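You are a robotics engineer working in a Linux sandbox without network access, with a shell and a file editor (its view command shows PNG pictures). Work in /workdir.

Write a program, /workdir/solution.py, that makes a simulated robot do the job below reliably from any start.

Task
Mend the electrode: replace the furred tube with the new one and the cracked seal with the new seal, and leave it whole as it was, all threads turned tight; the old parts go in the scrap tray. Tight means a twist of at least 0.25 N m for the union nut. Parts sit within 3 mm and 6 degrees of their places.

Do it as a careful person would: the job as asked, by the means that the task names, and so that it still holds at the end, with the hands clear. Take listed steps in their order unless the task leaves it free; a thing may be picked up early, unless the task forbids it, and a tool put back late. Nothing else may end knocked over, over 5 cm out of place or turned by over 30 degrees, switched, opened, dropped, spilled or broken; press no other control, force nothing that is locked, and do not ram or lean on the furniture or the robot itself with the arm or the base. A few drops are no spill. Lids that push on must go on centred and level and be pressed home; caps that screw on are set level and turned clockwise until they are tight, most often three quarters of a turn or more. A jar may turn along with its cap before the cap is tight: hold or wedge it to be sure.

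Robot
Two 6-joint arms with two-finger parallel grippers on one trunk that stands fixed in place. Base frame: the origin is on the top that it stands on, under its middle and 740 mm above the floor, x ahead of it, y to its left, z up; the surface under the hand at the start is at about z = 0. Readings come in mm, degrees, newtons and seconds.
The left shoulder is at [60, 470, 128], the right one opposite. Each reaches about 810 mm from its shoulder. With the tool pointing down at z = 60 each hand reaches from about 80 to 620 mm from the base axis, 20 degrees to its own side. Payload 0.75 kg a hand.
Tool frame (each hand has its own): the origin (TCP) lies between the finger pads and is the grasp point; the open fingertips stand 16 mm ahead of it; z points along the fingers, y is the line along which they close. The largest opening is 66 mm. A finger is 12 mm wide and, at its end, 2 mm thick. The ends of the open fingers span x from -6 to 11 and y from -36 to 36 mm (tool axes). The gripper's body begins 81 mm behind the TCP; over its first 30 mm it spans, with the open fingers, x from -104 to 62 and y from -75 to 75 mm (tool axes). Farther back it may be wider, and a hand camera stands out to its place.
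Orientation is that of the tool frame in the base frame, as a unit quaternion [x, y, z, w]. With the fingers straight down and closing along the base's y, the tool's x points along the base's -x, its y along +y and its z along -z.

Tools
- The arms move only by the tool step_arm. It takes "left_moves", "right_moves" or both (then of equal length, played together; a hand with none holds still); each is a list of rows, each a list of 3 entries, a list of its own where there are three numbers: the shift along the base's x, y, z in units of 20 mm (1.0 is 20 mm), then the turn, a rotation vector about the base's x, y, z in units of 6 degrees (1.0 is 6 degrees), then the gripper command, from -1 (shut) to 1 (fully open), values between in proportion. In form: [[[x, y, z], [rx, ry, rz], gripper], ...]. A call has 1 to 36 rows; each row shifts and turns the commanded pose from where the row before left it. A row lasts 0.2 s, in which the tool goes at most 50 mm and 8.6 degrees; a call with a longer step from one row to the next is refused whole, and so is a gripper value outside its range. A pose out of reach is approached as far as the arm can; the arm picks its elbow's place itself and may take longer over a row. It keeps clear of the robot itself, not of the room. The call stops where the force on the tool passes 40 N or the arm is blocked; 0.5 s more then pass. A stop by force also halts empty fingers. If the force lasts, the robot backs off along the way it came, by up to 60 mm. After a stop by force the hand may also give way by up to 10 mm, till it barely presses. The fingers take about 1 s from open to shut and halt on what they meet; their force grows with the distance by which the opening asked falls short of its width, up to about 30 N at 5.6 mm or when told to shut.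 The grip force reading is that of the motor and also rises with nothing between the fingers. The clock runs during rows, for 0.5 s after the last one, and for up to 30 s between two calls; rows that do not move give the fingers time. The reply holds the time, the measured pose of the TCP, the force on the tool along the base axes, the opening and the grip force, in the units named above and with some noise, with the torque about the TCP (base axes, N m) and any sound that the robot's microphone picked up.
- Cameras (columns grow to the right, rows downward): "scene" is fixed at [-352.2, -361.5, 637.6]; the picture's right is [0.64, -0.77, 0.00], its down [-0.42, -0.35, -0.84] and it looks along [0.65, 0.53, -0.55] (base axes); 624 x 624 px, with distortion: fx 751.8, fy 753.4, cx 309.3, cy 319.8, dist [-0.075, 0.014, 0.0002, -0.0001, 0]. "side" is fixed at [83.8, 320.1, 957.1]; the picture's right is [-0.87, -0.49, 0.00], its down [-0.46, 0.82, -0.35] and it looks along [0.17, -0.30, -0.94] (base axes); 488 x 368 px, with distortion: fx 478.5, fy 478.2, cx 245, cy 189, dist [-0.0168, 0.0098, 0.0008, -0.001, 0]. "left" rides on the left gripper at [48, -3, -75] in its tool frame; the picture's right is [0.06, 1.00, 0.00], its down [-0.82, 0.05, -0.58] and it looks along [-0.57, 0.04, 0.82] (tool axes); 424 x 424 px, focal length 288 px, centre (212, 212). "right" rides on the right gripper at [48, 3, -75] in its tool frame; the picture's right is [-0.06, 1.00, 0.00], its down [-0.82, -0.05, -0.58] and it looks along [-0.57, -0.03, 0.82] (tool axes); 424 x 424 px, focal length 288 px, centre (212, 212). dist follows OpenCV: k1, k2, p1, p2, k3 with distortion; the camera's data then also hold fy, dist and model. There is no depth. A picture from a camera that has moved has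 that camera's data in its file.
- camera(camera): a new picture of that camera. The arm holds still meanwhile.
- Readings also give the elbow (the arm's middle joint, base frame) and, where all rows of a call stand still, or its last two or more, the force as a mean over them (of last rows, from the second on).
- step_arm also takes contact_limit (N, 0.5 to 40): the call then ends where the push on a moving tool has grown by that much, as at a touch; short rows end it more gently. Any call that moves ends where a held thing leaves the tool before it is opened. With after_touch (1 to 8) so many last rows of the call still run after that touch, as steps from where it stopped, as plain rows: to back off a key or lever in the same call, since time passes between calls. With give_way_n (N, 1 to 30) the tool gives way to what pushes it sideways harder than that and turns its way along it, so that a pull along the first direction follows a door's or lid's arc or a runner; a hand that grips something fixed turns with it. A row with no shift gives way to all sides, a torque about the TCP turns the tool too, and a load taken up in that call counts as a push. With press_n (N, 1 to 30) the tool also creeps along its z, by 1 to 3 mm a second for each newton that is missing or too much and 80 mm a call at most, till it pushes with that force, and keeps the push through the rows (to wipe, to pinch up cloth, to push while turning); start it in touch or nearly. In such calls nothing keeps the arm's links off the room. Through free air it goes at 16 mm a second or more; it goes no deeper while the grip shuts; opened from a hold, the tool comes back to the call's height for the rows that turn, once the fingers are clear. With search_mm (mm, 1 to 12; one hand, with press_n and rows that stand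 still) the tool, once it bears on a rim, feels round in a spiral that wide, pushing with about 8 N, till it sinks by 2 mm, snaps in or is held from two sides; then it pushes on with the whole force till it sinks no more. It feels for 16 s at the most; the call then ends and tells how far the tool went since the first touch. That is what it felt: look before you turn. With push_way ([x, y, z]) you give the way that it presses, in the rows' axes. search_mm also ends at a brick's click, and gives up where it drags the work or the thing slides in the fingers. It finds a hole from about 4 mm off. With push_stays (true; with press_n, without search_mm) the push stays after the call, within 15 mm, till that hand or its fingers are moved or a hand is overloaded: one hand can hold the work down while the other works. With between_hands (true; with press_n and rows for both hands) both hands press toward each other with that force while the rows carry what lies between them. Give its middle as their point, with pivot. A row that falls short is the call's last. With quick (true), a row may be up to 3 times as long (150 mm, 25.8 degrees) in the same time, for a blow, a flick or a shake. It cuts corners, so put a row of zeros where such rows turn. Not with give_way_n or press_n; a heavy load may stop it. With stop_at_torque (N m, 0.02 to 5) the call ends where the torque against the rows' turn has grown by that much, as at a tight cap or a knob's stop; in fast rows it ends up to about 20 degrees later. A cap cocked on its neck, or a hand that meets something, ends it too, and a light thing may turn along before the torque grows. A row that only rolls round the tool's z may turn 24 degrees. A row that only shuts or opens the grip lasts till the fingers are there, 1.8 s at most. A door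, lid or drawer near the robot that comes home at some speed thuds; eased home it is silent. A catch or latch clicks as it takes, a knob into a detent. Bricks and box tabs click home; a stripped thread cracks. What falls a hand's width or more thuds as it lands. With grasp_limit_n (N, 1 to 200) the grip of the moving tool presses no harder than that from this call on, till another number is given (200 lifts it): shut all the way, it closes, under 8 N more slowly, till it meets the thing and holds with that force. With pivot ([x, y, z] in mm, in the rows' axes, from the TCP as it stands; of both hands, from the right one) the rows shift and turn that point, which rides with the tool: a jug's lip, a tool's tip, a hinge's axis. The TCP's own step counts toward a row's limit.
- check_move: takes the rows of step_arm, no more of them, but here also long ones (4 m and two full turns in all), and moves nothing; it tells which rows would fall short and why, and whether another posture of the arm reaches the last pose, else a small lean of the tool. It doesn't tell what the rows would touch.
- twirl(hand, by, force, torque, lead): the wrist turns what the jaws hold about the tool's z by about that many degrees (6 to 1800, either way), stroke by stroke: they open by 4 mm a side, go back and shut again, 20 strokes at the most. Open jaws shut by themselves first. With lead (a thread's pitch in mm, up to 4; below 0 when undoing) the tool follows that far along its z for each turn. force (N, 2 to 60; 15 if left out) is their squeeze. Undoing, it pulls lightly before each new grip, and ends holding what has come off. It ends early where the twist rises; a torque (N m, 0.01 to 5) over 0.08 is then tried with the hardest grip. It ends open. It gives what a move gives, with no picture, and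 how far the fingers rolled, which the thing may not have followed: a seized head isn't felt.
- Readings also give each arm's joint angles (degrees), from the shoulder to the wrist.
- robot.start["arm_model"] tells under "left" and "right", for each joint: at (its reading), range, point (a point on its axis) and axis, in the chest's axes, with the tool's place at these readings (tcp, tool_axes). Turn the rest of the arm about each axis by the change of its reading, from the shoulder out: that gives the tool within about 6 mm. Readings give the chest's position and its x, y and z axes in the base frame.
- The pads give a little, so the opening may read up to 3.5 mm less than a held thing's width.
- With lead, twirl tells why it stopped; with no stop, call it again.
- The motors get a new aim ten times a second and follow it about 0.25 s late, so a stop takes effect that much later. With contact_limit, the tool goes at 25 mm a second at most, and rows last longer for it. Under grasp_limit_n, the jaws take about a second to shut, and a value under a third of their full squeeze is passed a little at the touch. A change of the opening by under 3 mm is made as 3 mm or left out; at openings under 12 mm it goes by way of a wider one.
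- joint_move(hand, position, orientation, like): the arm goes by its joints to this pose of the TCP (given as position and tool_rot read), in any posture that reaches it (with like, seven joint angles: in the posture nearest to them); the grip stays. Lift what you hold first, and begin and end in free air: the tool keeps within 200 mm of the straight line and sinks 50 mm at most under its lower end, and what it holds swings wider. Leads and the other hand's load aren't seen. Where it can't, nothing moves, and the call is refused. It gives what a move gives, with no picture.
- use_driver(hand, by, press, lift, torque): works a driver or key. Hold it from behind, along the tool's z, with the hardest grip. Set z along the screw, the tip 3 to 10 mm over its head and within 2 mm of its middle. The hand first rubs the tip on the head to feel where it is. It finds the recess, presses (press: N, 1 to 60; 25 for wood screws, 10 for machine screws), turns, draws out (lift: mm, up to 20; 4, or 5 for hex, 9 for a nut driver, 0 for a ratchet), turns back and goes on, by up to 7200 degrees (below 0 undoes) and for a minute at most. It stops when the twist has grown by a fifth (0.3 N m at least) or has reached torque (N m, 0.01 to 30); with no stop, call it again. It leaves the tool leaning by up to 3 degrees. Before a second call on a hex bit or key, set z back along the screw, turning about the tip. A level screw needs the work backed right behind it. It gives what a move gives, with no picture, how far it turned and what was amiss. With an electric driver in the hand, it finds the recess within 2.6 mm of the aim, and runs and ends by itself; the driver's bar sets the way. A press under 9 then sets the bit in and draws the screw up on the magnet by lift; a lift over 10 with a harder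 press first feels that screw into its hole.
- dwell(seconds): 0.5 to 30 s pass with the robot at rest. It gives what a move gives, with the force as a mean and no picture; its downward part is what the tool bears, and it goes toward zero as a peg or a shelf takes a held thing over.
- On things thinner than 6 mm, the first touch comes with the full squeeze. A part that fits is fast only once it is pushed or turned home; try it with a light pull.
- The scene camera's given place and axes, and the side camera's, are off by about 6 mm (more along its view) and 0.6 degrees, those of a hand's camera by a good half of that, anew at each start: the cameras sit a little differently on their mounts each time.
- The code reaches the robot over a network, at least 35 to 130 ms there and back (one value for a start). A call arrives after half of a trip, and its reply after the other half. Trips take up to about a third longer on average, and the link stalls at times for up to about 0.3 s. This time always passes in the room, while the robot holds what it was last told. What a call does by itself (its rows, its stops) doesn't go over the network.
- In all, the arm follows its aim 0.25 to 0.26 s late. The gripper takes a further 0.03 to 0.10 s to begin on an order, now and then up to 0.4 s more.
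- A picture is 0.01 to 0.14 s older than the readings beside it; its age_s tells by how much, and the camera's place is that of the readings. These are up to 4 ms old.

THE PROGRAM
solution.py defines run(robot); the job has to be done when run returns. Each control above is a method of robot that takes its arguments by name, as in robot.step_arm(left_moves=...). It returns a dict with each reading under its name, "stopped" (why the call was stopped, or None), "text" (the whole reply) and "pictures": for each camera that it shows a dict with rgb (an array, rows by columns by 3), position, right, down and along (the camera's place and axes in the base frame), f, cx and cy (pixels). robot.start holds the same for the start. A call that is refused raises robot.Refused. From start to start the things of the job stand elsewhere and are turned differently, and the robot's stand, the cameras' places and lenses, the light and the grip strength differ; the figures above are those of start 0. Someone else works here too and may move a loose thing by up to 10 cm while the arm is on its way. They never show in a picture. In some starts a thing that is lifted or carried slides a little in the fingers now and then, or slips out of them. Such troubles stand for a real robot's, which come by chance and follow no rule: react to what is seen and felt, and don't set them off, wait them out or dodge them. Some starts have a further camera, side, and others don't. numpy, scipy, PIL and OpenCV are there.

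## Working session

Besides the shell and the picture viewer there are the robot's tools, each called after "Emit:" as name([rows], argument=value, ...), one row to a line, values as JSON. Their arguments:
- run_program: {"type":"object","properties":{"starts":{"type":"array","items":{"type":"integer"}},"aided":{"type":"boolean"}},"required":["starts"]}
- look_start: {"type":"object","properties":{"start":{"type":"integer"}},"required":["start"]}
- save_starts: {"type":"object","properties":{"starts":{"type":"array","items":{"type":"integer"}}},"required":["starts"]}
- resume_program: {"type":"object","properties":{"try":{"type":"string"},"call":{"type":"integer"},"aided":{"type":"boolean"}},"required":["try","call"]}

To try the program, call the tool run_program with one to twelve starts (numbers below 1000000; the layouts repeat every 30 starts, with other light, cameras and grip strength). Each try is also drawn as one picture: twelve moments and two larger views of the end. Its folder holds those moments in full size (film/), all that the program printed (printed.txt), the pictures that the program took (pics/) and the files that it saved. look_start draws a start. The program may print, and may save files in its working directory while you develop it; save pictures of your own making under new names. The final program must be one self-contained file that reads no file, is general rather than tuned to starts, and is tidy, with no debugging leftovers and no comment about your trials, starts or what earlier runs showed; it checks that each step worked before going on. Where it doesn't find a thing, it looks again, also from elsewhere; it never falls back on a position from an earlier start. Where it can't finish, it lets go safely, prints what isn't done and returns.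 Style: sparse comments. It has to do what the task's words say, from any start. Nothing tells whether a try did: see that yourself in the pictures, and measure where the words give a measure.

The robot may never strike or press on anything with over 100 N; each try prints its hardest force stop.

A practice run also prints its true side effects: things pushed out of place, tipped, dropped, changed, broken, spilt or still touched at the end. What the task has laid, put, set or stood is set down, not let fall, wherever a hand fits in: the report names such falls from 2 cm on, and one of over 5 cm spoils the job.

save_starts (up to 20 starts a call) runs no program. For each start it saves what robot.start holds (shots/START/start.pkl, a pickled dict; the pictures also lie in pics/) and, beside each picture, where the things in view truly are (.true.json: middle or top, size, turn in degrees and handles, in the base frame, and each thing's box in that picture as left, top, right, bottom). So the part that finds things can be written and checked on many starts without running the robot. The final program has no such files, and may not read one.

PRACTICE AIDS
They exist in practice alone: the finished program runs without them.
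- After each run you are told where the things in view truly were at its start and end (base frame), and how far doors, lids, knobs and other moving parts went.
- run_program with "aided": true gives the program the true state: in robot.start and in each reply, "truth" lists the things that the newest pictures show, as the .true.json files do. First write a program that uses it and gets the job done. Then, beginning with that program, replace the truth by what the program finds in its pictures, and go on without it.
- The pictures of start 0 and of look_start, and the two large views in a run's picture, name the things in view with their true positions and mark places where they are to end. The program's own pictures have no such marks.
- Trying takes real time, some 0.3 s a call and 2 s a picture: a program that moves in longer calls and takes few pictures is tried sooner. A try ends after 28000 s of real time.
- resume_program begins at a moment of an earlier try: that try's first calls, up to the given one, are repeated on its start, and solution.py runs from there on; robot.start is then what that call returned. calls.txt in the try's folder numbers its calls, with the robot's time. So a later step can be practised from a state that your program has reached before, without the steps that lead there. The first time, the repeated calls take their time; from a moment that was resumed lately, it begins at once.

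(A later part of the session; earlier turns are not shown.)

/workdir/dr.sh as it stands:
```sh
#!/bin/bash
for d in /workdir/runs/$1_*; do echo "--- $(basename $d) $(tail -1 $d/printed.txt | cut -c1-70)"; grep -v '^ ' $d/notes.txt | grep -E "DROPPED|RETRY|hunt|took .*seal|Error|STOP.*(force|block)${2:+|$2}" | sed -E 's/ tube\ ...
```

```bash
cd /workdir; cp /tmp/final_037.py solution.py; ./dr.sh 044
```

```text
--- 044_start38 The electrode is mended.
75 took head 19.6 10.8 [-0.55, -0.33, -0.67, -0.52, -0.2, 0.46]
107 took furred tube 7.7 17.6 [-0.05, -0.33, 0.36, -0.91, -0.13, 0.75]
137 took cracked seal 33.9 5.6 [-0.53, 0.03, -0.79, -0.7, 0.21, -0.36]
144 DROPPED cracked seal [322.35, -97.29, 104.6] seal[308, -101, 7] t0
156 hunt 0.35 [202.0, -344.0, 0.0] seal[308, -101, 7] t0
156 hunt 0.45 [304.0, -106.0, 0.0] seal[308, -101, 7] t0
159 hunt 0.38 [340.0, 342.0, 0.0] seal[308, -101, 7] t0
162 hunt 0.52 [234.0, -136.0, 0.0] seal[308, -101, 7] t0
165 hunt 0.32 [482.0, 332.0, 0.0] seal[308, -101, 7] t0
168 hunt 0.81 [322.0, -120.0, 0.0] seal[308, -101, 7] t0
168 RETRY the cracked seal is not where it was
179 RETRY the cracked seal is not where it was
191 took cracked seal 33.9 5.7 [0.21, -1.63, -1.23, -0.37, -0.01, 0.01]
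222 took new tube 7.7 16.5 [-2.24, 2.2, 0.08, -0.33, -0.03, 0.33]
260 took new seal 34.3 5.9 [-1.48, 1.02, -0.57, -0.65, 0.08, 1.17]
264 DROPPED new seal [261.08, 107.92, 164.69] seal[175, -79, 3] t180
279 took new seal 34.3 4.6 [-0.02, 1.2, -0.4, -0.28, -0.14, 0.33]
308 took head 19.6 9.7 [1.3, -0.3, -0.42, -0.33, -0.76, 0.15]
--- 044_start39 Stopped: the hand does not come to the cracked seal. Not done: laying 
66 took head 19.5 10.5 [-0.28, -0.1, -0.59, 0.07, 0.14, 0.03]
97 took furred tube 7.8 22.1 [-0.48, 0.75, -0.29, -0.32, -0.47, 0.1]
128 took cracked seal 34.1 5.3 [-0.39, 0.89, -0.55, -0.27, -0.24, -0.27]
135 DROPPED cracked seal [326.05, -32.95, 117.05] seal[327, -35, 7] t0
147 hunt 0.91 [328.0, -32.0, 0.0] seal[327, -35, 7] t0
147 RETRY the cracked seal is not where it was
199 RETRY the hand does not come to the cracked seal
252 RETRY the hand does not come to the cracked seal
304 RETRY the hand does not come to the cracked seal
--- 044_start40 Stopped: the new seal is not where it was. Not done: fitting the new s
66 took head 19.5 10.3 [0.1, 0.19, -0.91, -0.4, 0.03, 0.18]
106 took furred tube 7.8 18.3 [-0.04, 1.28, -0.59, 0.21, 0.0, -0.1]
135 took cracked seal 34.2 6.2 [0.04, 1.43, -0.7, 0.13, 0.03, 0.2]
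145 DROPPED cracked seal [245.5, -78.96, 27.05] seal[246, -71, 7] t0
165 took new tube 7.5 20.8 [-0.25, 0.88, -0.49, 0.14, 0.03, 0.02]
205 took new seal 34.2 6.8 [-0.07, 1.0, -0.83, -0.31, -0.25, -0.16]
208 DROPPED new seal [138.11, -73.03, 153.09] seal[90, -58, 3] t180
218 RETRY the new seal is not where it was
230 hunt 0.15 [26.0, -96.0, 0.0] seal[-2, -92, 3] t180
230 hunt 0.12 [30.0, -94.0, 0.0] seal[-2, -92, 3] t180
233 hunt 0.5 [526.0, 188.0, 0.0] seal[-2, -92, 3] t180
236 hunt 0.03 [500.0, -298.0, 0.0] seal[-2, -92, 3] t180
239 hunt 0.33 [508.0, 282.0, 0.0] seal[-2, -92, 3] t180
242 hunt 0.12 [378.0, 300.0, 0.0] seal[-2, -92, 3] t180
245 hunt 0.11 [192.0, 110.0, 0.0] seal[-2, -92, 3] t180
248 hunt 0.34 [434.0, 306.0, 0.0] seal[-2, -92, 3] t180
251 hunt 0.04 [328.0, 30.0, 0.0] seal[-2, -92, 3] t180
254 hunt 0.26 [448.0, 250.0, 0.0] seal[-2, -92, 3] t180
254 RETRY the new seal is not where it was
264 hunt 0.15 [26.0, -96.0, 0.0] seal[-2, -92, 3] t180
264 hunt 0.12 [30.0, -92.0, 0.0] seal[-2, -92, 3] t180
267 hunt 0.48 [524.0, 188.0, 0.0] seal[-2, -92, 3] t180
270 hunt 0.03 [496.0, -298.0, 0.0] seal[-2, -92, 3] t180
273 hunt 0.3 [508.0, 282.0, 0.0] seal[-2, -92, 3] t180
--- 044_start41 Stopped: lost sight of the tray. Not done: laying the cracked seal in 
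76 took head 19.4 11.5 [0.39, 1.02, -0.28, 0.21, 0.26, 0.37]
115 took furred tube 7.7 17.4 [0.17, -1.12, -0.75, 0.18, -0.16, -0.04]
144 took cracked seal 33.8 7.6 [0.47, -0.67, -0.21, 0.16, -0.13, 0.07]
150 DROPPED cracked seal [244.53, -247.56, 184.5] seal[296, -235, 7] t180
160 hunt 0.96 [292.0, -240.0, 0.0] seal[296, -235, 7] t180
160 RETRY the cracked seal is not where it was
174 STOP step_arm stopped in row 1 (right hand): the force on the tool passed its limit at 41 N (the readings 
174 RETRY stopped in row 1 (right hand): the force on the tool passed its limit at 41 N (the readings are from
187 took cracked seal 45.1 6.9 [-1.45, -1.06, -0.59, -0.21, 0.22, -0.09]
191 took cracked seal 45.1 6.6 [-0.81, -0.31, 0.01, -0.02, 0.05, -0.1]
194 took cracked seal 45.1 6.5 [-1.63, -1.15, 0.64, -0.17, 0.12, -0.09]
199 took cracked seal 11.3 8.8 [-1.43, -1.39, -0.67, 0.11, -0.27, -0.0]
199 RETRY the cracked seal is not in the fingers
206 RETRY lost sight of the tray
--- 044_start42 The electrode is mended.
68 took head 19.8 9.8 [-0.64, 0.38, 0.09, 0.15, 0.2, 0.43]
104 took furred tube 7.6 21.7 [0.63, -0.34, -0.24, 0.07, -0.26, 0.08]
131 took cracked seal 34.7 8.8 [-0.64, -2.43, 1.08, -0.11, 0.53, 0.36]
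138 DROPPED cracked seal [332.69, -180.62, 118.43] seal[332, -180, 7] t0
149 hunt 0.87 [340.0, -176.0, 0.0] seal[332, -180, 7] t0
149 RETRY the cracked seal is not where it was
164 took cracked seal 33.8 9.0 [0.55, -1.54, -0.07, 0.32, -0.1, 0.06]
191 took new tube 7.6 22.6 [-0.66, -1.39, -0.46, 0.29, -0.14, -0.7]
235 took new seal 34.3 7.4 [0.04, -1.37, -0.43, 0.52, -0.12, -0.02]
238 DROPPED new seal [194.69, -154.03, 161.37] seal[153, -156, 7] t13
251 took new seal 34.5 6.0 [-0.54, -2.11, -0.89, -0.33, -0.03, 0.42]
290 took head 19.8 9.7 [-1.1, 0.99, -1.54, -0.08, -0.13, -0.47]
--- 044_start43 The electrode is mended.
72 took head 19.7 9.8 [0.93, -0.14, -0.91, 0.15, -0.15, 0.04]
107 took furred tube 7.9 14.2 [-0.88, -1.0, 1.21, -0.51, 0.24, -0.27]
138 took cracked seal 34.9 7.7 [-0.47, 0.0, 2.25, 0.32, 0.02, 0.34]
144 took cracked seal 34.2 5.7 [0.19, -1.09, 0.15, 0.35, 0.18, 0.36]
150 DROPPED cracked seal [318.02, -172.79, 168.36] seal[301, -173, 12] t164
160 hunt 0.7 [304.0, -180.0, 0.0] seal[301, -173, 12] t164
160 RETRY the cracked seal is not where it was
174 took cracked seal 34.4 5.3 [-1.23, -0.44, 0.54, -0.09, -0.17, -0.65]
199 took new tube 7.8 17.8 [-0.61, -0.64, 0.76, 0.23, -0.21, 0.15]
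240 took new seal 34.2 6.1 [0.36, -0.59, -0.55, 0.86, -0.06, 0.46]
244 DROPPED new seal [195.33, -117.51, 159.02] seal[176, -168, 15] t20
267 took new seal 5.2 9.4 [0.85, -0.79, -1.28, -0.46, 0.69, 1.21]
267 RETRY the new seal is not in the fingers
277 RETRY the new seal is not where it was
286 RETRY the new seal is not where it was
299 took new seal 34.1 7.4 [0.71, -1.35, -0.07, -0.28, 0.11, 0.74]
347 took head 19.7 10.5 [-0.19, -0.45, -0.29, -0.02, 0.03, -0.26]
--- 044_start44 The electrode is mended.
81 took head 19.6 11.8 [-0.12, 0.65, -0.15, -0.68, -0.15, -0.02]
122 took furred tube 8.0 13.5 [-0.02, -0.75, 0.4, 0.08, -0.21, -0.01]
150 took cracked seal 33.9 8.7 [-0.46, -1.92, -1.45, 0.36, -0.14, 0.03]
154 DROPPED cracked seal [295.97, -130.37, 180.28] seal[284, -127, 3] t180
164 hunt 0.79 [274.0, -140.0, 0.0] seal[284, -127, 3] t180
164 RETRY the cracked seal is not where it was
180 took cracked seal 34.3 8.5 [-0.4, -0.33, -0.54, 0.4, -0.18, -0.68]
203 took new tube 7.7 18.8 [-0.76, -1.19, -0.0, 0.06, 0.15, 0.04]
245 took new seal 33.9 5.7 [-0.0, -0.94, -0.35, 0.77, -0.29, 0.08]
249 DROPPED new seal [270.18, 8.67, 160.68] seal[100, -177, 3] t180
261 hunt 0.95 [90.0, -196.0, 0.0] seal[100, -177, 3] t180
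261 RETRY the new seal is not where it was
276 took new seal 34.3 5.7 [0.28, -0.68, -0.35, 0.27, -0.29, -0.33]
311 took head 19.6 11.9 [-0.59, 0.23, 0.66, -0.15, 0.16, -0.2]
--- 044_start45 The electrode is mended.
65 took head 19.6 9.6 [-0.76, 1.59, -0.98, 0.23, -0.01, 0.13]
99 took furred tube 8.0 20.1 [0.19, -0.99, -0.52, -0.07, -0.26, 0.03]
128 took cracked seal 34.4 6.8 [-0.89, -1.17, -1.44, 0.31, 0.01, 0.01]
134 DROPPED cracked seal [387.37, -134.02, 154.48] seal[362, -143, 7] t0
145 hunt 0.98 [362.0, -144.0, 0.0] seal[362, -143, 7] t0
145 RETRY the cracked seal is not where it was
159 took cracked seal 34.4 8.5 [-0.56, -0.28, -0.49, -0.04, -0.21, 0.25]
186 took new tube 7.6 22.0 [-0.26, 1.16, 0.4, 0.05, -0.22, -0.15]
233 took new seal 34.0 6.0 [0.71, -0.74, -0.82, -0.95, -0.27, 0.24]
243 DROPPED new seal [262.55, 108.8, 125.98] seal[255, 105, 87] t12
258 took new seal 34.0 6.0 [-0.03, 0.16, -0.67, -0.64, -0.15, -0.07]
286 took head 19.6 10.1 [-0.34, 0.74, -0.0, 0.38, -0.34, 0.45]
--- 044_start46 The electrode is mended.
69 took head 19.7 9.7 [-0.95, 0.19, -1.88, 0.18, -0.38, 0.0]
113 took furred tube 7.7 21.6 [-0.1, 0.06, -0.44, 0.24, 0.14, 0.04]
146 took cracked seal 34.1 8.6 [0.21, -0.57, -0.49, 0.32, -0.13, 0.08]
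150 DROPPED cracked seal [307.91, -213.96, 207.73] seal[203, -197, 6] t12
160 hunt 0.52 [224.0, -182.0, 0.0] seal[203, -197, 6] t12
160 hunt 0.43 [204.0, -190.0, 0.0] seal[203, -197, 6] t12
163 hunt 0.36 [554.0, -40.0, 0.0] seal[203, -197, 6] t12
166 hunt 0.63 [208.0, -212.0, 0.0] seal[203, -197, 6] t12
169 hunt 0.41 [546.0, -16.0, 0.0] seal[203, -197, 6] t12
172 hunt 0.58 [256.0, -168.0, 0.0] seal[203, -197, 6] t12
175 hunt 0.64 [184.0, -184.0, 0.0] seal[203, -197, 6] t12
178 hunt 0.48 [258.0, -158.0, 0.0] seal[203, -197, 6] t12
181 hunt 0.7 [186.0, -186.0, 0.0] seal[203, -197, 6] t12
184 hunt 0.51 [258.0, 54.0, 0.0] seal[203, -197, 6] t12
184 RETRY the cracked seal is not where it was
194 hunt 0.25 [376.0, -102.0, 0.0] seal[203, -197, 6] t12
194 hunt 0.44 [204.0, -190.0, 0.0] seal[203, -197, 6] t12
197 hunt 0.37 [356.0, 296.0, 0.0] seal[203, -197, 6] t12
200 hunt 0.67 [210.0, -204.0, 0.0] seal[203, -197, 6] t12
203 hunt 0.39 [556.0, 336.0, 0.0] seal[203, -197, 6] t12
206 hunt 0.61 [258.0, -158.0, 0.0] seal[203, -197, 6] t12
209 hunt 0.69 [184.0, -184.0, 0.0] seal[203, -197, 6] t12
212 hunt 0.49 [260.0, -148.0, 0.0] seal[203, -197, 6] t12
215 hunt 0.71 [186.0, -186.0, 0.0] seal[203, -197, 6] t12
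--- 044_start54 Stopped: stopped in row 2 (left hand): the arm was blocked (hand on so
69 took head 19.5 12.2 [0.43, -0.26, 0.45, -0.13, 0.24, 0.23]
93 RETRY the head does not stand in its rest
103 took head 19.5 11.6 [-0.44, -0.97, 0.29, 0.09, -0.12, 0.88]
242 RETRY the head does not go into the rest
254 STOP step_arm stopped in row 1 (left hand): the arm was blocked (hand on something outside); the commanded
254 RETRY stopped in row 1 (left hand): the arm was blocked (hand on something outside); the commanded pose is
256 RETRY a place is out of reach
298 STOP step_arm stopped in row 2 (left hand): the arm was blocked (hand on something outside); the commanded
298 RETRY stopped in row 2 (left hand): the arm was blocked (hand on something outside); the commanded pose is
```

```bash
cd /workdir; ls; wc -l src/*.py solution.py; cmp solution.py /tmp/final_037.py && echo same; cat mk.sh final.sh sm.sh dr.sh
```

```text
dev
dr.sh
final.sh
mk.sh
mont.py
pics
runs
sets
shots
sm.sh
solution.py
src
src_old
start0
summ.py
v
    91 src/a_geom.py
   133 src/b_solid.py
   214 src/c_view.py
    35 src/d_model.py
   266 src/e_hand.py
    80 src/f_grasp.py
   845 src/g_job.py
    22 src/h_run.py
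  1624 solution.py
  3310 total
same
#!/bin/bash
cd /workdir; cat src/[a-h]_*.py dev/dbg.py dev/seen.py "$@" > solution.py
#!/bin/bash
cd /workdir; cat src/[a-h]_*.py | grep -v '^ *note(' > solution.py; python -m pyflakes solution.py 2>/dev/null; python -c "import ast;ast.parse(open('solution.py').read())"; grep -n -E 'note\(|seen\(|extra\(' solution.py; wc -l solution.py
#!/bin/bash
for d in /workdir/runs/$1_*; do echo "--- $(basename $d) $(grep amiss $d/notes.txt | awk '{printf "a%s ",$3}') $(grep -E '^[0-9]+ nut' $d/notes.txt | awk '{printf "n%s ",$3}') $(grep '=====' $d/notes.txt | grep -v note | tail -1 | cut -d' ' -f3)"; grep -v '^ ' $d/notes.txt | grep -E "HEARD|MOVED|STOP.*(force|left the|block)|Error|lost|SEARCH|AGAIN|RETRY${2:+|$2}" | cut -c1-${3:-130} | head -12; done
#!/bin/bash
for d in /workdir/runs/$1_*; do echo "--- $(basename $d) $(tail -1 $d/printed.txt | cut -c1-70)"; grep -v '^ ' $d/notes.txt | grep -E "DROPPED|RETRY|hunt|took .*seal|Error|STOP.*(force|block)${2:+|$2}" | sed -E 's/ tube\[.*//; s/ shank\[.*//' | grep -v 'RETRY the held' | cut -c1-110 | head -${3:-24}; done
```

```bash
cd /workdir; cat src/g_job.py
```

```text
# ---------------------------------------------------------------- the job

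# Heights of a part's foot above the table.
HEAD_SEAT, TUBE_SEAT, SEAL_SEAT, PLATE, RAILS, TRAY_FLOOR = 66, 40, 82, 5.8, 14, 4
MOUTH, NUT_TRAVEL, NUT_GRIP, CLEAR, HEAD_CLEAR, OVER_ELECTRODE = 85, 7, 108, 140, 158, 215
ON_RAILS = np.array([0, -50])
# The twist (N m) aimed at, and the least that will do, with room for the wrist's friction.
FIRM, TIGHT = 0.5, 0.36
TRAY_GRID = np.array(list(itertools.product(range(-46, 47), range(-66, 67), (9.0,))))
TILTS = ((0, 0, 0), (3, 0, 0), (-3, 0, 0), (0, 3, 0), (0, -3, 0))

ELECTRODE_HEAD = Part('head', HEAD, 19.2, 200, 81.5, 13, 2)
UNION_NUT = Part('union nut', NUT, 47.2, 200, 0, 0, 5)
FURRED_TUBE = Part('furred tube', OLD_TUBE, 7.8, 200, 60, 11, 5)
CRACKED_SEAL = Part('cracked seal', OLD_SEAL, 34.3, 8, 4.2, 13, 1.6)
FRESH_TUBE = Part('new tube', NEW_TUBE, 7.8, 200, 58, 11, 5)
FRESH_SEAL = Part('new seal', NEW_SEAL, 34.3, 8, 4.4, 13, 1.5)
SEALS = CRACKED_SEAL, FRESH_SEAL


class Job:
    def __init__(self, robot):
        self.link = Link(robot)
        self.hands = [Hand(self.link, 'left'), Hand(self.link, 'right')]
        self.holder, self.stand = Site('holder', HOLDER), Site('stand', STAND)
        self.rest, self.tray = Site('rest', REST), Site('tray', TRAY)
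        self.sites = self.holder, self.stand, self.tray, self.rest
        self.active = self.held = self.main = None
        # Where each part was last standing.
        self.places = {ELECTRODE_HEAD: (self.holder, HEAD_SEAT, MIDDLE), FURRED_TUBE: (self.holder, TUBE_SEAT, MIDDLE),
                       CRACKED_SEAL: (self.holder, SEAL_SEAT, MIDDLE), FRESH_TUBE: (self.stand, PLATE, MIDDLE),
                       FRESH_SEAL: (self.stand, RAILS, ON_RAILS)}
        self.rise_of_nut, self.trim, self.mishaps = 0.0, np.zeros(3), 0
        self.error_at_head, self.first_views = None, []
        # Points of the tray's floor that scrap covers, and the scrap that was let go there but not seen.
        self.litter, self.unseen = np.zeros((0, 3)), []

    def attempt(self, step, tries=5):
        """Runs a step; after a mishap it is run again from the state that is then found."""
        note('=====', step.__name__, self.link.last['clock'])
        for mishaps in range(tries):
            self.mishaps = mishaps
            try:
                if mishaps:
                    self.recover()
                return step()
            except Trouble as trouble:
                note('RETRY', trouble, seen(self, ''))
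                if mishaps == tries - 1:
                    raise

    def recover(self):
        hand = self.active
        if hand:
            hand.send([], still=2)
            if self.held and not self.held.holds():
                site, z, xy = self.places[self.held.part]
                site.put(self.held.part, z, xy, play=4)
                self.held = None
            if not self.held:
                hand.relax()
                hand.set_grip(min(hand.width() + 16, OPEN))
            self.rise()

    # -------- looking

    def park(self, hand, radius=240, swing=35):
        side = np.sign(hand.shoulder[1])
        hand.jump(tool_pose(hand.shoulder * [1, 1, 0] + radius * toward(-swing * side) + 320 * UP, -swing * side))

    def fixed_views(self):
        names = [name for name in self.link.robot.start['pictures'] if name not in ('left', 'right')]
        return [View(self.link.call('camera', camera=name)['pictures'][name]) for name in names]

    def more_views(self):
        free = [hand for hand in self.hands if not (self.held and self.held.hand is hand)]
        for (radius, swing), hand in itertools.product(((240, 35), (330, 50), (280, 75), (400, 80)), free):
            self.park(hand, radius, swing)
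            view = hand.look()
            self.park(hand)
            yield view

    def find(self, site, views):
        best = 0.0, None
        for view in itertools.chain(views, self.more_views()):
            best = max(best, view.search(site.model(), (280, 0), 480), key=lambda b: b[0])
            note('find', site.name, best[0])
            if best[0] > 0.7:
                break
        if best[0] < 0.45:
            raise Trouble(f'the {site.name} was not found')
        site.T, site.errors = best[1], {}

    def find_again(self, site):
        self.rise()
        self.park(self.active)
        self.find(site, self.fixed_views())

    def survey(self):
        self.holder.put(ELECTRODE_HEAD, HEAD_SEAT)
        self.stand.put(FRESH_TUBE, PLATE)
        for hand in self.hands:
            self.park(hand)
            if not hand.calibrate():
                self.park(hand, 280, 75)
                hand.calibrate()
                self.park(hand)
        self.first_views = self.fixed_views()
        for site in self.sites:
            self.find(site, self.first_views)
        self.stand.put(FRESH_SEAL, RAILS, ON_RAILS, play=10)
        self.main = self.plan(ELECTRODE_HEAD, [self.holder.at(CLEAR), self.rest.at(CLEAR)]).hand
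        grasp = self.head_grasp()
        self.approach(self.rest, lambda: grasp.tool(self.rest.at(31)), 20)

    def occluders(self, view):
        """Finds the held part in the picture, and gives what it hides."""
        if not self.held:
            return []
        self.held.check()
        part, share = self.held.part, 0
        if part not in (FURRED_TUBE, CRACKED_SEAL):
            through = self.holder.loose.get(FRESH_TUBE, []) if part is FRESH_SEAL else []
            share = self.held.refit(view, placed(through, inv(view.T) @ self.holder.T))
        if part is ELECTRODE_HEAD and share < 0.4:
            raise Trouble('the head is not seen in the fingers')
        return hiding(part.solids, inv(self.held.hand.mount) @ self.held.G, 1 if share > SURE else 4)

    def view_from(self, T, point, row=-0.37):
        """The tool's pose T, shifted to a safe height from which its camera has the point above the fingers."""
        camera = T @ self.active.mount
        ray = camera[:3, :3] @ (0, row, 1)
        height = self.headroom() + camera[2, 3] - T[2, 3]
        return pose(point + ray * (height - point[2]) / ray[2] - camera[:3, 3]) @ T

    def first_sight(self, site, attitude):
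        """Finds a fixture with the active hand's camera; the first hand to do so places it."""
        hand, middle = self.active, site.middle()
        for k in range(6):
            self.travel(self.view_from(attitude, middle) @ pose((0, 0, -20 * (k % 3))))
            view = hand.look()
            others, solids, fits = self.occluders(view), site.model(), []
            for place, flip, tilt in itertools.product(view.footprints(solids[0], middle, 110), (0, 180), TILTS):
                W = place @ pose(rv=tilt) @ pose(rv=(0, 0, flip)) @ inv(solids[0].T)
                if not site.errors or W[:3, 0] @ site.T[:3, 0] > 0.85:
                    fits.append(view.fit_solids(inv(view.T) @ W, solids, others, (9, 9, 9, 3, 3, 3), reach=12))
            fits = [f for f in fits if lean(view.T @ f[0]) < 14] or [(inv(view.T) @ site.T, 0, 0)]
            T, share, count = max(fits, key=lambda f: f[1] * f[2])
            seen_at = apply(view.on_level(T, 0), solids[0].T[:3, 3])
            note('first', site.name, share, count, seen_at - middle)
            if share > 0.55 and count > 70 and norm(seen_at - middle) < (30 if share < 0.75 else 50):
                if not site.errors:
                    # The heading that was seen from afar is the better one, but for a half turn.
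                    heading = bearing((view.T @ T)[:3, 0])
                    off = (bearing(site.T[:3, 0]) - heading + 90) % 180 - 90
                    eye, level = view.T[:3, 3] * [1, 1, 0], pose(rv=(0, 0, heading + off * (abs(off) < 15)))
                    site.T = pose(eye - (level @ inv(T))[:3, 3] * [1, 1, 0]) @ level
                hand.correct(view, site.T @ inv(T))
                site.errors[hand] = hand.error
                return
            if share > 0.4:
                middle = seen_at
            elif not site.errors:
                self.find_again(site)
                middle = site.middle()
        raise Trouble(f'the {site.name} is not seen from near by')

    def sight(self, site):
        """Corrects the active hand's pose by the fixture in its picture."""
        hand = self.active
        hand.error = site.errors[hand]
        view = hand.look()
        others, solids = self.occluders(view), site.model()
        if site is self.holder and self.held and self.held.part is ELECTRODE_HEAD:
            # The head hides the holder, but the arm stands as it did when it took the head from there.
            hand.error = self.error_at_head
            note('sight', site.name, 'h', hand.error, self.held.foot() - site.at(0), seen(self))
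            return view

        def fit(W, shift, turn, reach):
            return view.fit_solids(inv(view.T) @ W, solids, others, np.r_[np.ones(3) * shift, [turn] * 3], reach=reach)

        glimpse = len(view.edges(placed(site.solids(), inv(view.T)), others)[0]) < 140
        fits = [fit(site.T, 6, 2, reach) for reach in (0, 24)]
        if glimpse:
            # A mere glimpse of the fixture tells a little of where the hand is, and less of how it leans.
            narrow = fit(site.T, (3, 1, 1), 0.12, 0)
            fits = [narrow] + [f for f in fits if narrow[1] < SURE < f[1] and f[2] > 70]
        elif max(f[1] for f in fits) < 0.6:
            W = view.on_level(fit(site.T, 9, 3, 60)[0], 0)
            fits += [fit(W @ pose(rv=tilt), 9, 3, 12) for tilt in TILTS]
        T, share, count = max(fits, key=lambda f: f[1] * f[2] * (1.1 if f is fits[0] else 1))
        if share > 0.45 and count > 35:
            hand.correct(view, site.T @ inv(T))
            if count > 70:
                site.errors[hand] = hand.error
        elif not glimpse:
            del site.errors[hand]
            raise Trouble(f'lost sight of the {site.name}')
        note('sight', site.name, 'g' if glimpse else len(fits), share, count, hand.error, self.held.foot() - site.at(0) if self.held else '', seen(self))
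        return view

    def spot(self, view, part, guesses, sigma, site, reach=0):
        """The pose of a loose part in a close view."""
        others = site.model(without=ELECTRODE_HEAD if part is UNION_NUT else part)
        others = placed(others[len(site.fixed) if part in SEALS else 0:], inv(view.T) @ site.T)
        showing = view.showing(part.solids)
        fits = [showing.fit_solids(T, part.solids, others, sigma, frame=T, reach=reach, step=1.5)
                for T in (inv(view.T) @ guess for guess in guesses)]
        T, share, count = max(fits, key=lambda f: f[1] * f[2])
        W = view.T @ T
        note('spot', part.name, share, count, W[:3, 3] - site.at(0), lean(W), seen(self))
        if share < 0.45 or count < 15:
            raise Trouble(f'the {part.name} is not where it was')
        return standing(W[:3, 3], self.active.outward(W[:3, 3]), W[:3, 2])

    # -------- moving

    def plan(self, part, feet, least=0, hands=None):
        """The hand and the tilt with which a part is best brought to these places, well within reach."""
        def merit(grasp):
            spare = min(grasp.hand.spare_reach(grasp.tool(foot)) for foot in feet)
            return min(spare, 45) + 0.5 * min(spare, 75) - grasp.tilt * (0.5 + grasp.tilt / 40)

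        return max((Grasp(hand, part, tilt) for tilt in range(least, 40) for hand in hands or self.hands), key=merit)

    def clearance(self, hand, T, opening, sites):
        points = hand.bulk(T, opening)
        return min(solid.distance(points) for site in sites for solid in site.solids())

    def use(self, hand):
        if self.active not in (None, hand):
            self.rise()
            self.park(self.active)
        self.active = hand

    def headroom(self):
        """The least height of the tool at which it and its load pass over everything."""
        if self.held:
            return max(self.held.G[2, 3], 16) + (HEAD_CLEAR if self.held.part is ELECTRODE_HEAD else CLEAR)
        return OVER_ELECTRODE if self.places[ELECTRODE_HEAD][0] is self.holder else CLEAR + 16

    def rise(self):
        hand = self.active
        if hand.pose()[2, 3] < self.headroom() - 5:
            hand.glide(raised(hand.pose(), self.headroom() - hand.pose()[2, 3]), speed=14)
        if not hand.command_known:
            hand.jump(hand.pose())

    def travel(self, goal):
        self.rise()
        self.active.glide(raised(goal, max(self.headroom() - goal[2, 3], 0)))
        if goal[2, 3] < self.headroom():
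            self.active.glide(goal, speed=14)

    def approach(self, site, goal_of, back):
        """Brings the tool to where it is drawn back from the goal along its axis, and looks; each new try from elsewhere."""
        hand = self.active
        hand.error = site.errors.get(hand, hand.error)
        hand.bias, hand.friction, self.trim = BIAS, FRICTION, np.zeros(3)
        if not self.held and hand.grip < OPEN:
            self.rise()
            hand.set_grip(OPEN)
        if hand not in site.errors:
            self.first_sight(site, goal_of())
        self.travel(goal_of() @ pose((0, 0, -back - 12 * self.mishaps)))
        return self.sight(site)

    def hover(self, grasp, site, where):
        """Comes down to just over a part that has the pose where, and looks."""
        goal = where @ inv(grasp.G)
        self.active.glide(raised(goal, 40), raised(goal, 12), speed=10)
        return self.sight(site)

    def take(self, grasp, site, where, lift=0):
        hand, part = self.active, grasp.part
        goal = raised(where @ inv(grasp.G), lift)
        hand.grip = part.width + 16
        hand.glide(goal, speed=4)
        for _ in range(4):
            hand.settle(goal, part.pad, across=1.3, height=1.0)
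            if norm(hand.miss(goal, part.pad)[:3]) > 4:
                continue
            hand.relax()
            hand.set_grip(0, min(part.force, 12))
            miss = hand.miss(goal, part.pad)
            note('took', part.name, hand.width(), hand.read('grasp_force'), miss, seen(self))
            if hand.width() > part.width + 2.5:
                goal = raised(goal, 0.7 * part.margin)
            elif abs(miss[2]) < part.margin:
                break
            hand.set_grip(part.width + 16)
        else:
            hand.command_known = False
            raise Trouble(f'the hand does not come to the {part.name}')
        grasp.check()
        if part.force > 12:
            hand.set_grip(0, part.force)
        grasp.G = inv(hand.pose()) @ where
        grasp.G[1, 3] -= apply(grasp.G, (0, 0, part.height))[1]
        self.held = grasp
        site.loose.pop(part, None)

    def bring(self, site, seat, z, back):
        """Carries the held part to over its seat, where it will be looked for if it slips out from now on."""
        grasp = self.held
        self.approach(site, lambda: grasp.tool(site.at(z)), back)
        self.places[grasp.part] = site, seat, MIDDLE
< truncated lines 309-545 >
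... reach in (((8, 8, 4, 8, 8, 0.01), 16), ((2, 2, 0.1, 8, 8, 0.01), 0)):
            guess = self.resting(part, view, self.spot(view, part, [guess], sigma, site, reach))
        note('rests', guess[:3, 3] - site.at(0), lean(guess), guess[:3, 3], seen(self, part.name))
        return guess

    def hunt_seal(self, part):
        """Looks for a seal all over the table, and notes where it lies from the nearest fixture."""
        site, z, xy = self.places[part]

        def wanted(places):
            x, y, elsewhere = places[..., 0], places[..., 1], np.linalg.norm(places - site.at(z, xy), axis=2) > 25
            return elsewhere & (x > 20) & (x < 560) & (np.abs(y) < 440)

        self.stand_back()
        sightings = []
        for view, before in itertools.zip_longest(itertools.chain(self.fixed_views(), self.more_views()), self.first_views):
            quality, place = view.ring(part.solids, np.array([290, 0, 0]), 460, before, wanted)
            note('hunt', quality, place, seen(self, part.name))
            sightings.append((quality if before else quality - 0.25, place, view))
            if sightings[-1][0] > 0.55:
                break
        quality, place, view = max(sightings, key=lambda s: s[0])
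        if quality < 0.35:
            return
        site = min(self.sites, key=lambda site: norm(site.middle() - place))
        in_line = norm(np.cross(unit(place - view.T[:3, 3]), place - self.holder.at(SEAL_SEAT))) < 45
        if in_line and z != SEAL_SEAT:
            self.places[part] = self.holder, SEAL_SEAT, MIDDLE
        else:
            self.places[part] = site, 0, apply(inv(site.T), place)[:2]
        for site in self.sites:
            site.loose.pop(part, None)

    def ring_grip(self, grasp, where):
        """The ring's pose, turned about its axis so that the fingers have room, and how much higher they must stay."""
        hand, foot, solids = grasp.hand, where[:3, 3], self.surroundings(grasp.part)
        tall = [solid for solid in solids if not solid.low()]

        def merit(choice):
            T = raised(grasp.tool(foot, hand.outward(foot) + choice[0], where[:3, 2]), choice[1])
            points = np.vstack([hand.bulk(T, grasp.part.width + more) for more in (0, 3, 6, 10, 16)])
            room = min(headway(solids, points) + 2, *(solid.distance(points) for solid in tall))
            return 10 * min(room, 3) + min(hand.spare_reach(T), 50) - abs(choice[0]) / 6 - 6 * choice[1]

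        turn, lift = max(itertools.product(range(-90, 91, 15), (0, 1, 2)), key=merit)
        note('heading', turn, lift, merit((turn, lift)), grasp.tilt)
        return standing(foot, hand.outward(foot) + turn, where[:3, 2]), lift

    def seal_grasp(self, part=FRESH_SEAL):
        site, z, xy = self.places[part]
        goal = self.holder.at(86) if part is FRESH_SEAL else self.tray.at(0) * 0.9 + self.holder.at(0) * 0.1
        return self.plan(part, [goal, site.at(z, xy)], 0, [self.active] if z == SEAL_SEAT else None)

    def fetch_seal(self, part):
        (site, z, xy), grasp = self.places[part], self.seal_grasp(part)
        self.use(grasp.hand)
        back = {SEAL_SEAT: 50, RAILS: 80}.get(z, CLEAR)
        view = self.approach(site, lambda: grasp.tool(site.at(z, xy - 25 * unit(xy))), back)
        try:
            where, lift = self.spot_seal(part, view, site, self.upright(site, z, xy)), 0
        except Trouble:
            self.hunt_seal(part)
            raise
        if z != SEAL_SEAT:
            where, lift = self.ring_grip(grasp, where)
        if back == CLEAR:
            grasp.hand.glide(raised(where @ inv(grasp.G), CLEAR))
        guesses = [raised(where, more) for more in (0, 4, 8, -4)]
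        close = self.spot(self.hover(grasp, site, where), part, guesses, (4, 4, 1.2, 2, 2, 0.01), site, 40)
        note('close', close[:3, 3] - where[:3, 3])
        self.take(grasp, site, pose(close[:3, 3] - where[:3, 3]) @ where, lift)
        grasp.hand.glide(raised(grasp.hand.pose(), 20), speed=6)

    # -------- the old parts

    def over_tray(self, tilt=25):
        """Looks at the tray from above it, until it is seen to stay where it is."""
        hand, tray = self.active, self.tray
        for _ in range(5):
            middle = tray.at(12)
            self.travel(tool_pose(middle, hand.outward(middle), tilt) @ pose((0, 0, -215)))
            view = hand.look()
            quality, T = view.search(TRAY, middle, 130, self.occluders(view))
            note('tray', quality, T[:3, 3] if quality else '', seen(self, 'tray'))
            if quality < 0.4:
                self.find_again(tray)
                continue
            tray.T, tray.errors = T if T[:3, 0] @ tray.T[:3, 0] > 0 else T @ pose(rv=(0, 0, 180)), {}
            if norm(tray.at(12) - middle) < 20:
                return view
        raise Trouble('lost sight of the tray')

    def tray_tones(self, view):
        """How red the tray's floor looks; nan where it is hidden."""
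        places = apply(self.tray.T, TRAY_GRID)
        hidden = cast(self.occluders(view), unit(apply(inv(view.T), places)))[2] >= 0
        return np.where(hidden, np.nan, view.tones(RED, places[None])[0])

    def into_tray(self, high, low):
        """Takes the tool from the high pose to the low one, once it has seen that the tray is still under it."""
        self.travel(high)
        tones = self.tray_tones(self.active.look())
        note('stays', (tones < 0.3).sum(), np.isfinite(tones).sum())
        if (tones < 0.3).sum() > len(self.litter) + 0.2 * np.isfinite(tones).sum() + 300:
            raise Trouble('the tray does not stay in its place')
        self.active.glide(low)
        self.places[self.held.part] = self.tray, TRAY_FLOOR, MIDDLE

    def check_tray(self, part):
        """Looks whether more of the tray's floor is covered than before."""
        self.rise()
        self.active.set_grip(OPEN)
        for tilt in (25, 35, 15):
            tones = self.tray_tones(self.over_tray(tilt))
            litter = TRAY_GRID[tones < 0.55 * np.nanmedian(tones)]
            note('litter', len(litter), len(self.litter), np.nanmedian(tones), np.isnan(tones).mean(), seen(self, 'tray', 'furred', 'cracked'))
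            if len(litter) > len(self.litter) + 120:
                self.litter = litter
                return
        self.unseen.append(part.name)

    def fetch_scrap(self, part, lift):
        holder, z = self.holder, self.places[part][1]
        grasp = self.plan(part, [holder.at(z), self.tray.at(0) * 0.9 + holder.at(0) * 0.1])
        self.use(grasp.hand)
        self.approach(holder, lambda: grasp.tool(holder.at(z)), 55)
        self.hover(grasp, holder, self.upright(holder, z))
        self.take(grasp, holder, self.upright(holder, z))
        grasp.hand.glide(grasp.tool(holder.at(z + lift)), speed=7)

    def tube_path(self, heading, side):
        """Poses of the tool that set the tube's foot on the tray's floor and lay the tube over."""
        grasp, hand = self.held, self.active
        end = apply(self.tray.T, (side, 0, TRAY_FLOOR + 3)) + 42 * toward(heading)

        def tool(angle, tilt, lift):
            pad = end + grasp.part.height * (UP * np.cos(np.radians(angle)) - toward(heading) * np.sin(np.radians(angle)))
            return tool_pose(pad + lift * UP, heading, tilt) @ pose(-grasp.part.pad)

        tilts = range(max(grasp.tilt + 15, 28), 60)
        tilt = next((t for t in tilts if hand.spare_reach(tool(t - grasp.tilt, t, 10)) > 25), 60)
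        first = tilt - grasp.tilt
        over = [tool(first, tilt, 70) @ pose((0, 0, -30)), tool(first, tilt, 15)]
        return over + [tool(angle, tilt, -3) for angle in np.linspace(first, 78, 6)]

    def lay_tube(self):
        hand, tray = self.active, self.tray

        def merit(choice):
            path = self.tube_path(*choice)
            room = self.clearance(hand, path[-1], 20, (self.stand, self.holder, self.rest))
            turn = abs(wrap(choice[0] - hand.outward(tray.at(0))))
            return 3 * min(min(map(hand.ease, path)), 25) + 2 * min(room, 25) - turn / 4 - (turn > 110) * 100

        headings = [bearing(tray.T[:3, 1]) + end + turn for end in (0, 180) for turn in range(-20, 21, 5)]
        path = self.tube_path(*max(itertools.product(headings, (-16, 16)), key=merit))
        self.into_tray(*path[:2])
        hand.glide(path[2], speed=5)
        hand.glide(*path[3:], speed=5, grasp_limit_n=8)
        note('laid', hand.width(), hand.pose()[:3, 3], path[-1][:3, 3], seen(self, 'furred', 'tray'))
        self.let_go(0)
        hand.glide(hand.pose() @ pose((0, 0, -50)), speed=10)

    def lay_seal(self):
        grasp, hand, litter = self.held, self.active, apply(self.tray.T, self.litter)

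        def merit(T):
            """The seal lies clear of the tube, and the hand juts out little beyond the tray."""
            place = (T @ grasp.G)[:3, 3]
            free = np.percentile(np.linalg.norm(litter - place, axis=1), 2) if len(litter) else 0
            room = self.clearance(hand, T, OPEN, (self.stand,))
            jut = apply(T, BODY)[:, 0].max() / 4 + norm(place - self.tray.at(0)) / 6
            return 2 * min(free, 30) + 2 * min(hand.ease(T), 20) + min(room, 20) - jut

        places = apply(self.tray.T, list(itertools.product(range(-20, 21, 10), range(-36, 37, 12), (TRAY_FLOOR,))))
        goal = max((grasp.tool(p, hand.outward(p) + turn) for p in places for turn in range(-45, 46, 15)), key=merit)
        self.into_tray(raised(goal, 90), raised(goal, 42))
        hand.glide(raised(goal, 2), speed=5)
        note('laid', hand.width(), apply(inv(self.tray.T), (goal @ grasp.G)[:3, 3]), bearing(-goal[:3, 0]), hand.outward(goal[:3, 3]), grasp.foot(), seen(self, 'cracked', 'furred', 'tray'))
        self.let_go(0)

    def scrap(self, part, lift, lay):
        if not self.held and self.places[part][1] != TRAY_FLOOR:
            if part is CRACKED_SEAL and self.mishaps:
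                self.fetch_seal(part)
            else:
                self.fetch_scrap(part, lift)
        if self.held:
            self.over_tray()
            lay()
        self.check_tray(part)

    def scrap_tube(self):
        self.scrap(FURRED_TUBE, 55, self.lay_tube)

    def scrap_seal(self):
        self.scrap(CRACKED_SEAL, 18, self.lay_seal)

    # -------- the new parts

    def spot_tube(self, view, site, z):
        """The new tube's pose: it is either down in its socket or stands on the rim."""
        W = self.spot(view, FRESH_TUBE, [self.upright(site, z), self.upright(site, z + 19)], (0.7, 0.7, 3, 2, 2, 0.01), site)
        return self.upright(site, z) if W[2, 3] < z + 10 else W

    def fetch_tube(self):
        site, z, _ = self.places[FRESH_TUBE]
        grasp = self.plan(FRESH_TUBE, [self.holder.at(70), site.at(z)])
        self.use(grasp.hand)
        where = self.spot_tube(self.approach(site, lambda: grasp.tool(site.at(z)), 60), site, z)
        self.hover(grasp, site, where)
        self.take(grasp, site, where)
        grasp.hand.glide(raised(grasp.hand.pose(), 30), speed=6)

    def fit_tube(self):
        if not self.held:
            self.fetch_tube()
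        hand, holder = self.active, self.holder
        self.bring(holder, TUBE_SEAT, 92, 14)
        self.line_up(holder, 93, across=1.5)
        fingertips = apply(inv(self.held.G), (0, 0, 16))[2]
        self.insert(holder, 70, max(TUBE_SEAT, MOUTH + 4 - fingertips), 9, feel_from=np.inf)
        self.leave(play=2)
        hand.glide(raised(hand.pose(), 50), speed=10)
        if self.spot_tube(self.sight(holder), holder, TUBE_SEAT)[2, 3] > TUBE_SEAT + 1:
            raise Trouble('the new tube is not down in its seat')

    def seal_off_seat(self):
        """Looks at the seal on the holder: a measure of its shift, lean and height, and the side where it hangs over."""
        hand, holder = self.active, self.holder
        hand.glide(raised(hand.pose(), 10), speed=5)
        hand.grip = OPEN
        hand.glide(self.seal_grasp().tool(holder.at(SEAL_SEAT + 25)), speed=6)
        W = self.spot_seal(FRESH_SEAL, self.sight(holder), holder, self.upright(holder, SEAL_SEAT))
        off = (W[:3, 3] - holder.at(0))[:2]
        return norm(off) / 1.3 + lean(W) / 6 + (W[2, 3] - SEAL_SEAT - 0.5) / 2.5, off + 12 * W[:2, 2]

    def nudge_seal(self, off):
        """Pushes the seal's overhanging side in with one finger, until the seal drops round the collar."""
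        grasp, hand, holder = self.seal_grasp(), self.active, self.holder
        outward = hand.outward(holder.at(0))
        T = grasp.tool(holder.at(SEAL_SEAT + 0.6), outward + np.clip((bearing(off) - outward) % 180 - 90, -50, 50))
        side = np.sign(T[:2, 1] @ off)
        hand.grip = grasp.part.width + 16
        hand.glide(raised(T, 12), T, speed=5)
        hand.settle(T, grasp.part.pad, across=1.3, height=1.0)
        hand.glide(T @ pose((0, -10.5 * side, 0)), speed=2)
        note('pushed', (bearing(off) - outward) % 180 - 90, hand.miss(T @ pose((0, -10.5 * side, 0)), grasp.part.pad), np.array(hand.read('ft_force')))
        hand.glide(T, speed=5)

    def fit_seal(self):
        if not self.held:
            self.fetch_seal(FRESH_SEAL)
        holder = self.holder
        self.bring(holder, SEAL_SEAT, 132, 14)
        self.line_up(holder, 133, across=2)
        self.line_up(holder, 88)
        self.lower(holder, SEAL_SEAT)
        self.leave(play=2, opening=0)
        for allowed in (1.4, 1.8, 2.0, 2.1):
            amiss, side = self.seal_off_seat()
            note('amiss', amiss, seen(self, 'new seal'))
            if amiss < allowed:
                return
            if amiss > 7 or allowed > 2:
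                raise Trouble('the new seal is not in its seat')
            self.nudge_seal(side)

    # -------- the end

    def stand_back(self):
        self.rise()
        self.park(self.active)

    def set_down(self):
        """Sets what is held on a free part of the table or, failing that, straight down."""
        grasp, hand = self.held, self.active
        solids = [solid for site in self.sites for solid in site.solids()]

        def merit(place):
            T = grasp.tool(place)
            points = np.vstack([hand.bulk(T, OPEN), place])
            room = min(solid.distance(points) for solid in solids)
            return 2 * min(room, 40) + min(hand.ease(T), 40) - abs(place[0] - self.holder.at(0)[0] + 20) / 2

        place = max((self.holder.at(0) + r * toward(a) for r in (110, 150) for a in range(0, 360, 20)), key=merit)
        with contextlib.suppress(Trouble):
            self.travel(grasp.tool(place + CLEAR * UP))
        with contextlib.suppress(Trouble):
            hand.glide(raised(hand.pose(), 18 - hand.pose()[2, 3]), speed=4, contact_limit=25)
        self.let_go()

    def give_up(self):
        with contextlib.suppress(Trouble):
            self.recover()
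        with contextlib.suppress(Trouble):
            if self.held:
                self.set_down()
        with contextlib.suppress(Trouble):
            if self.active:
                self.stand_back()
```

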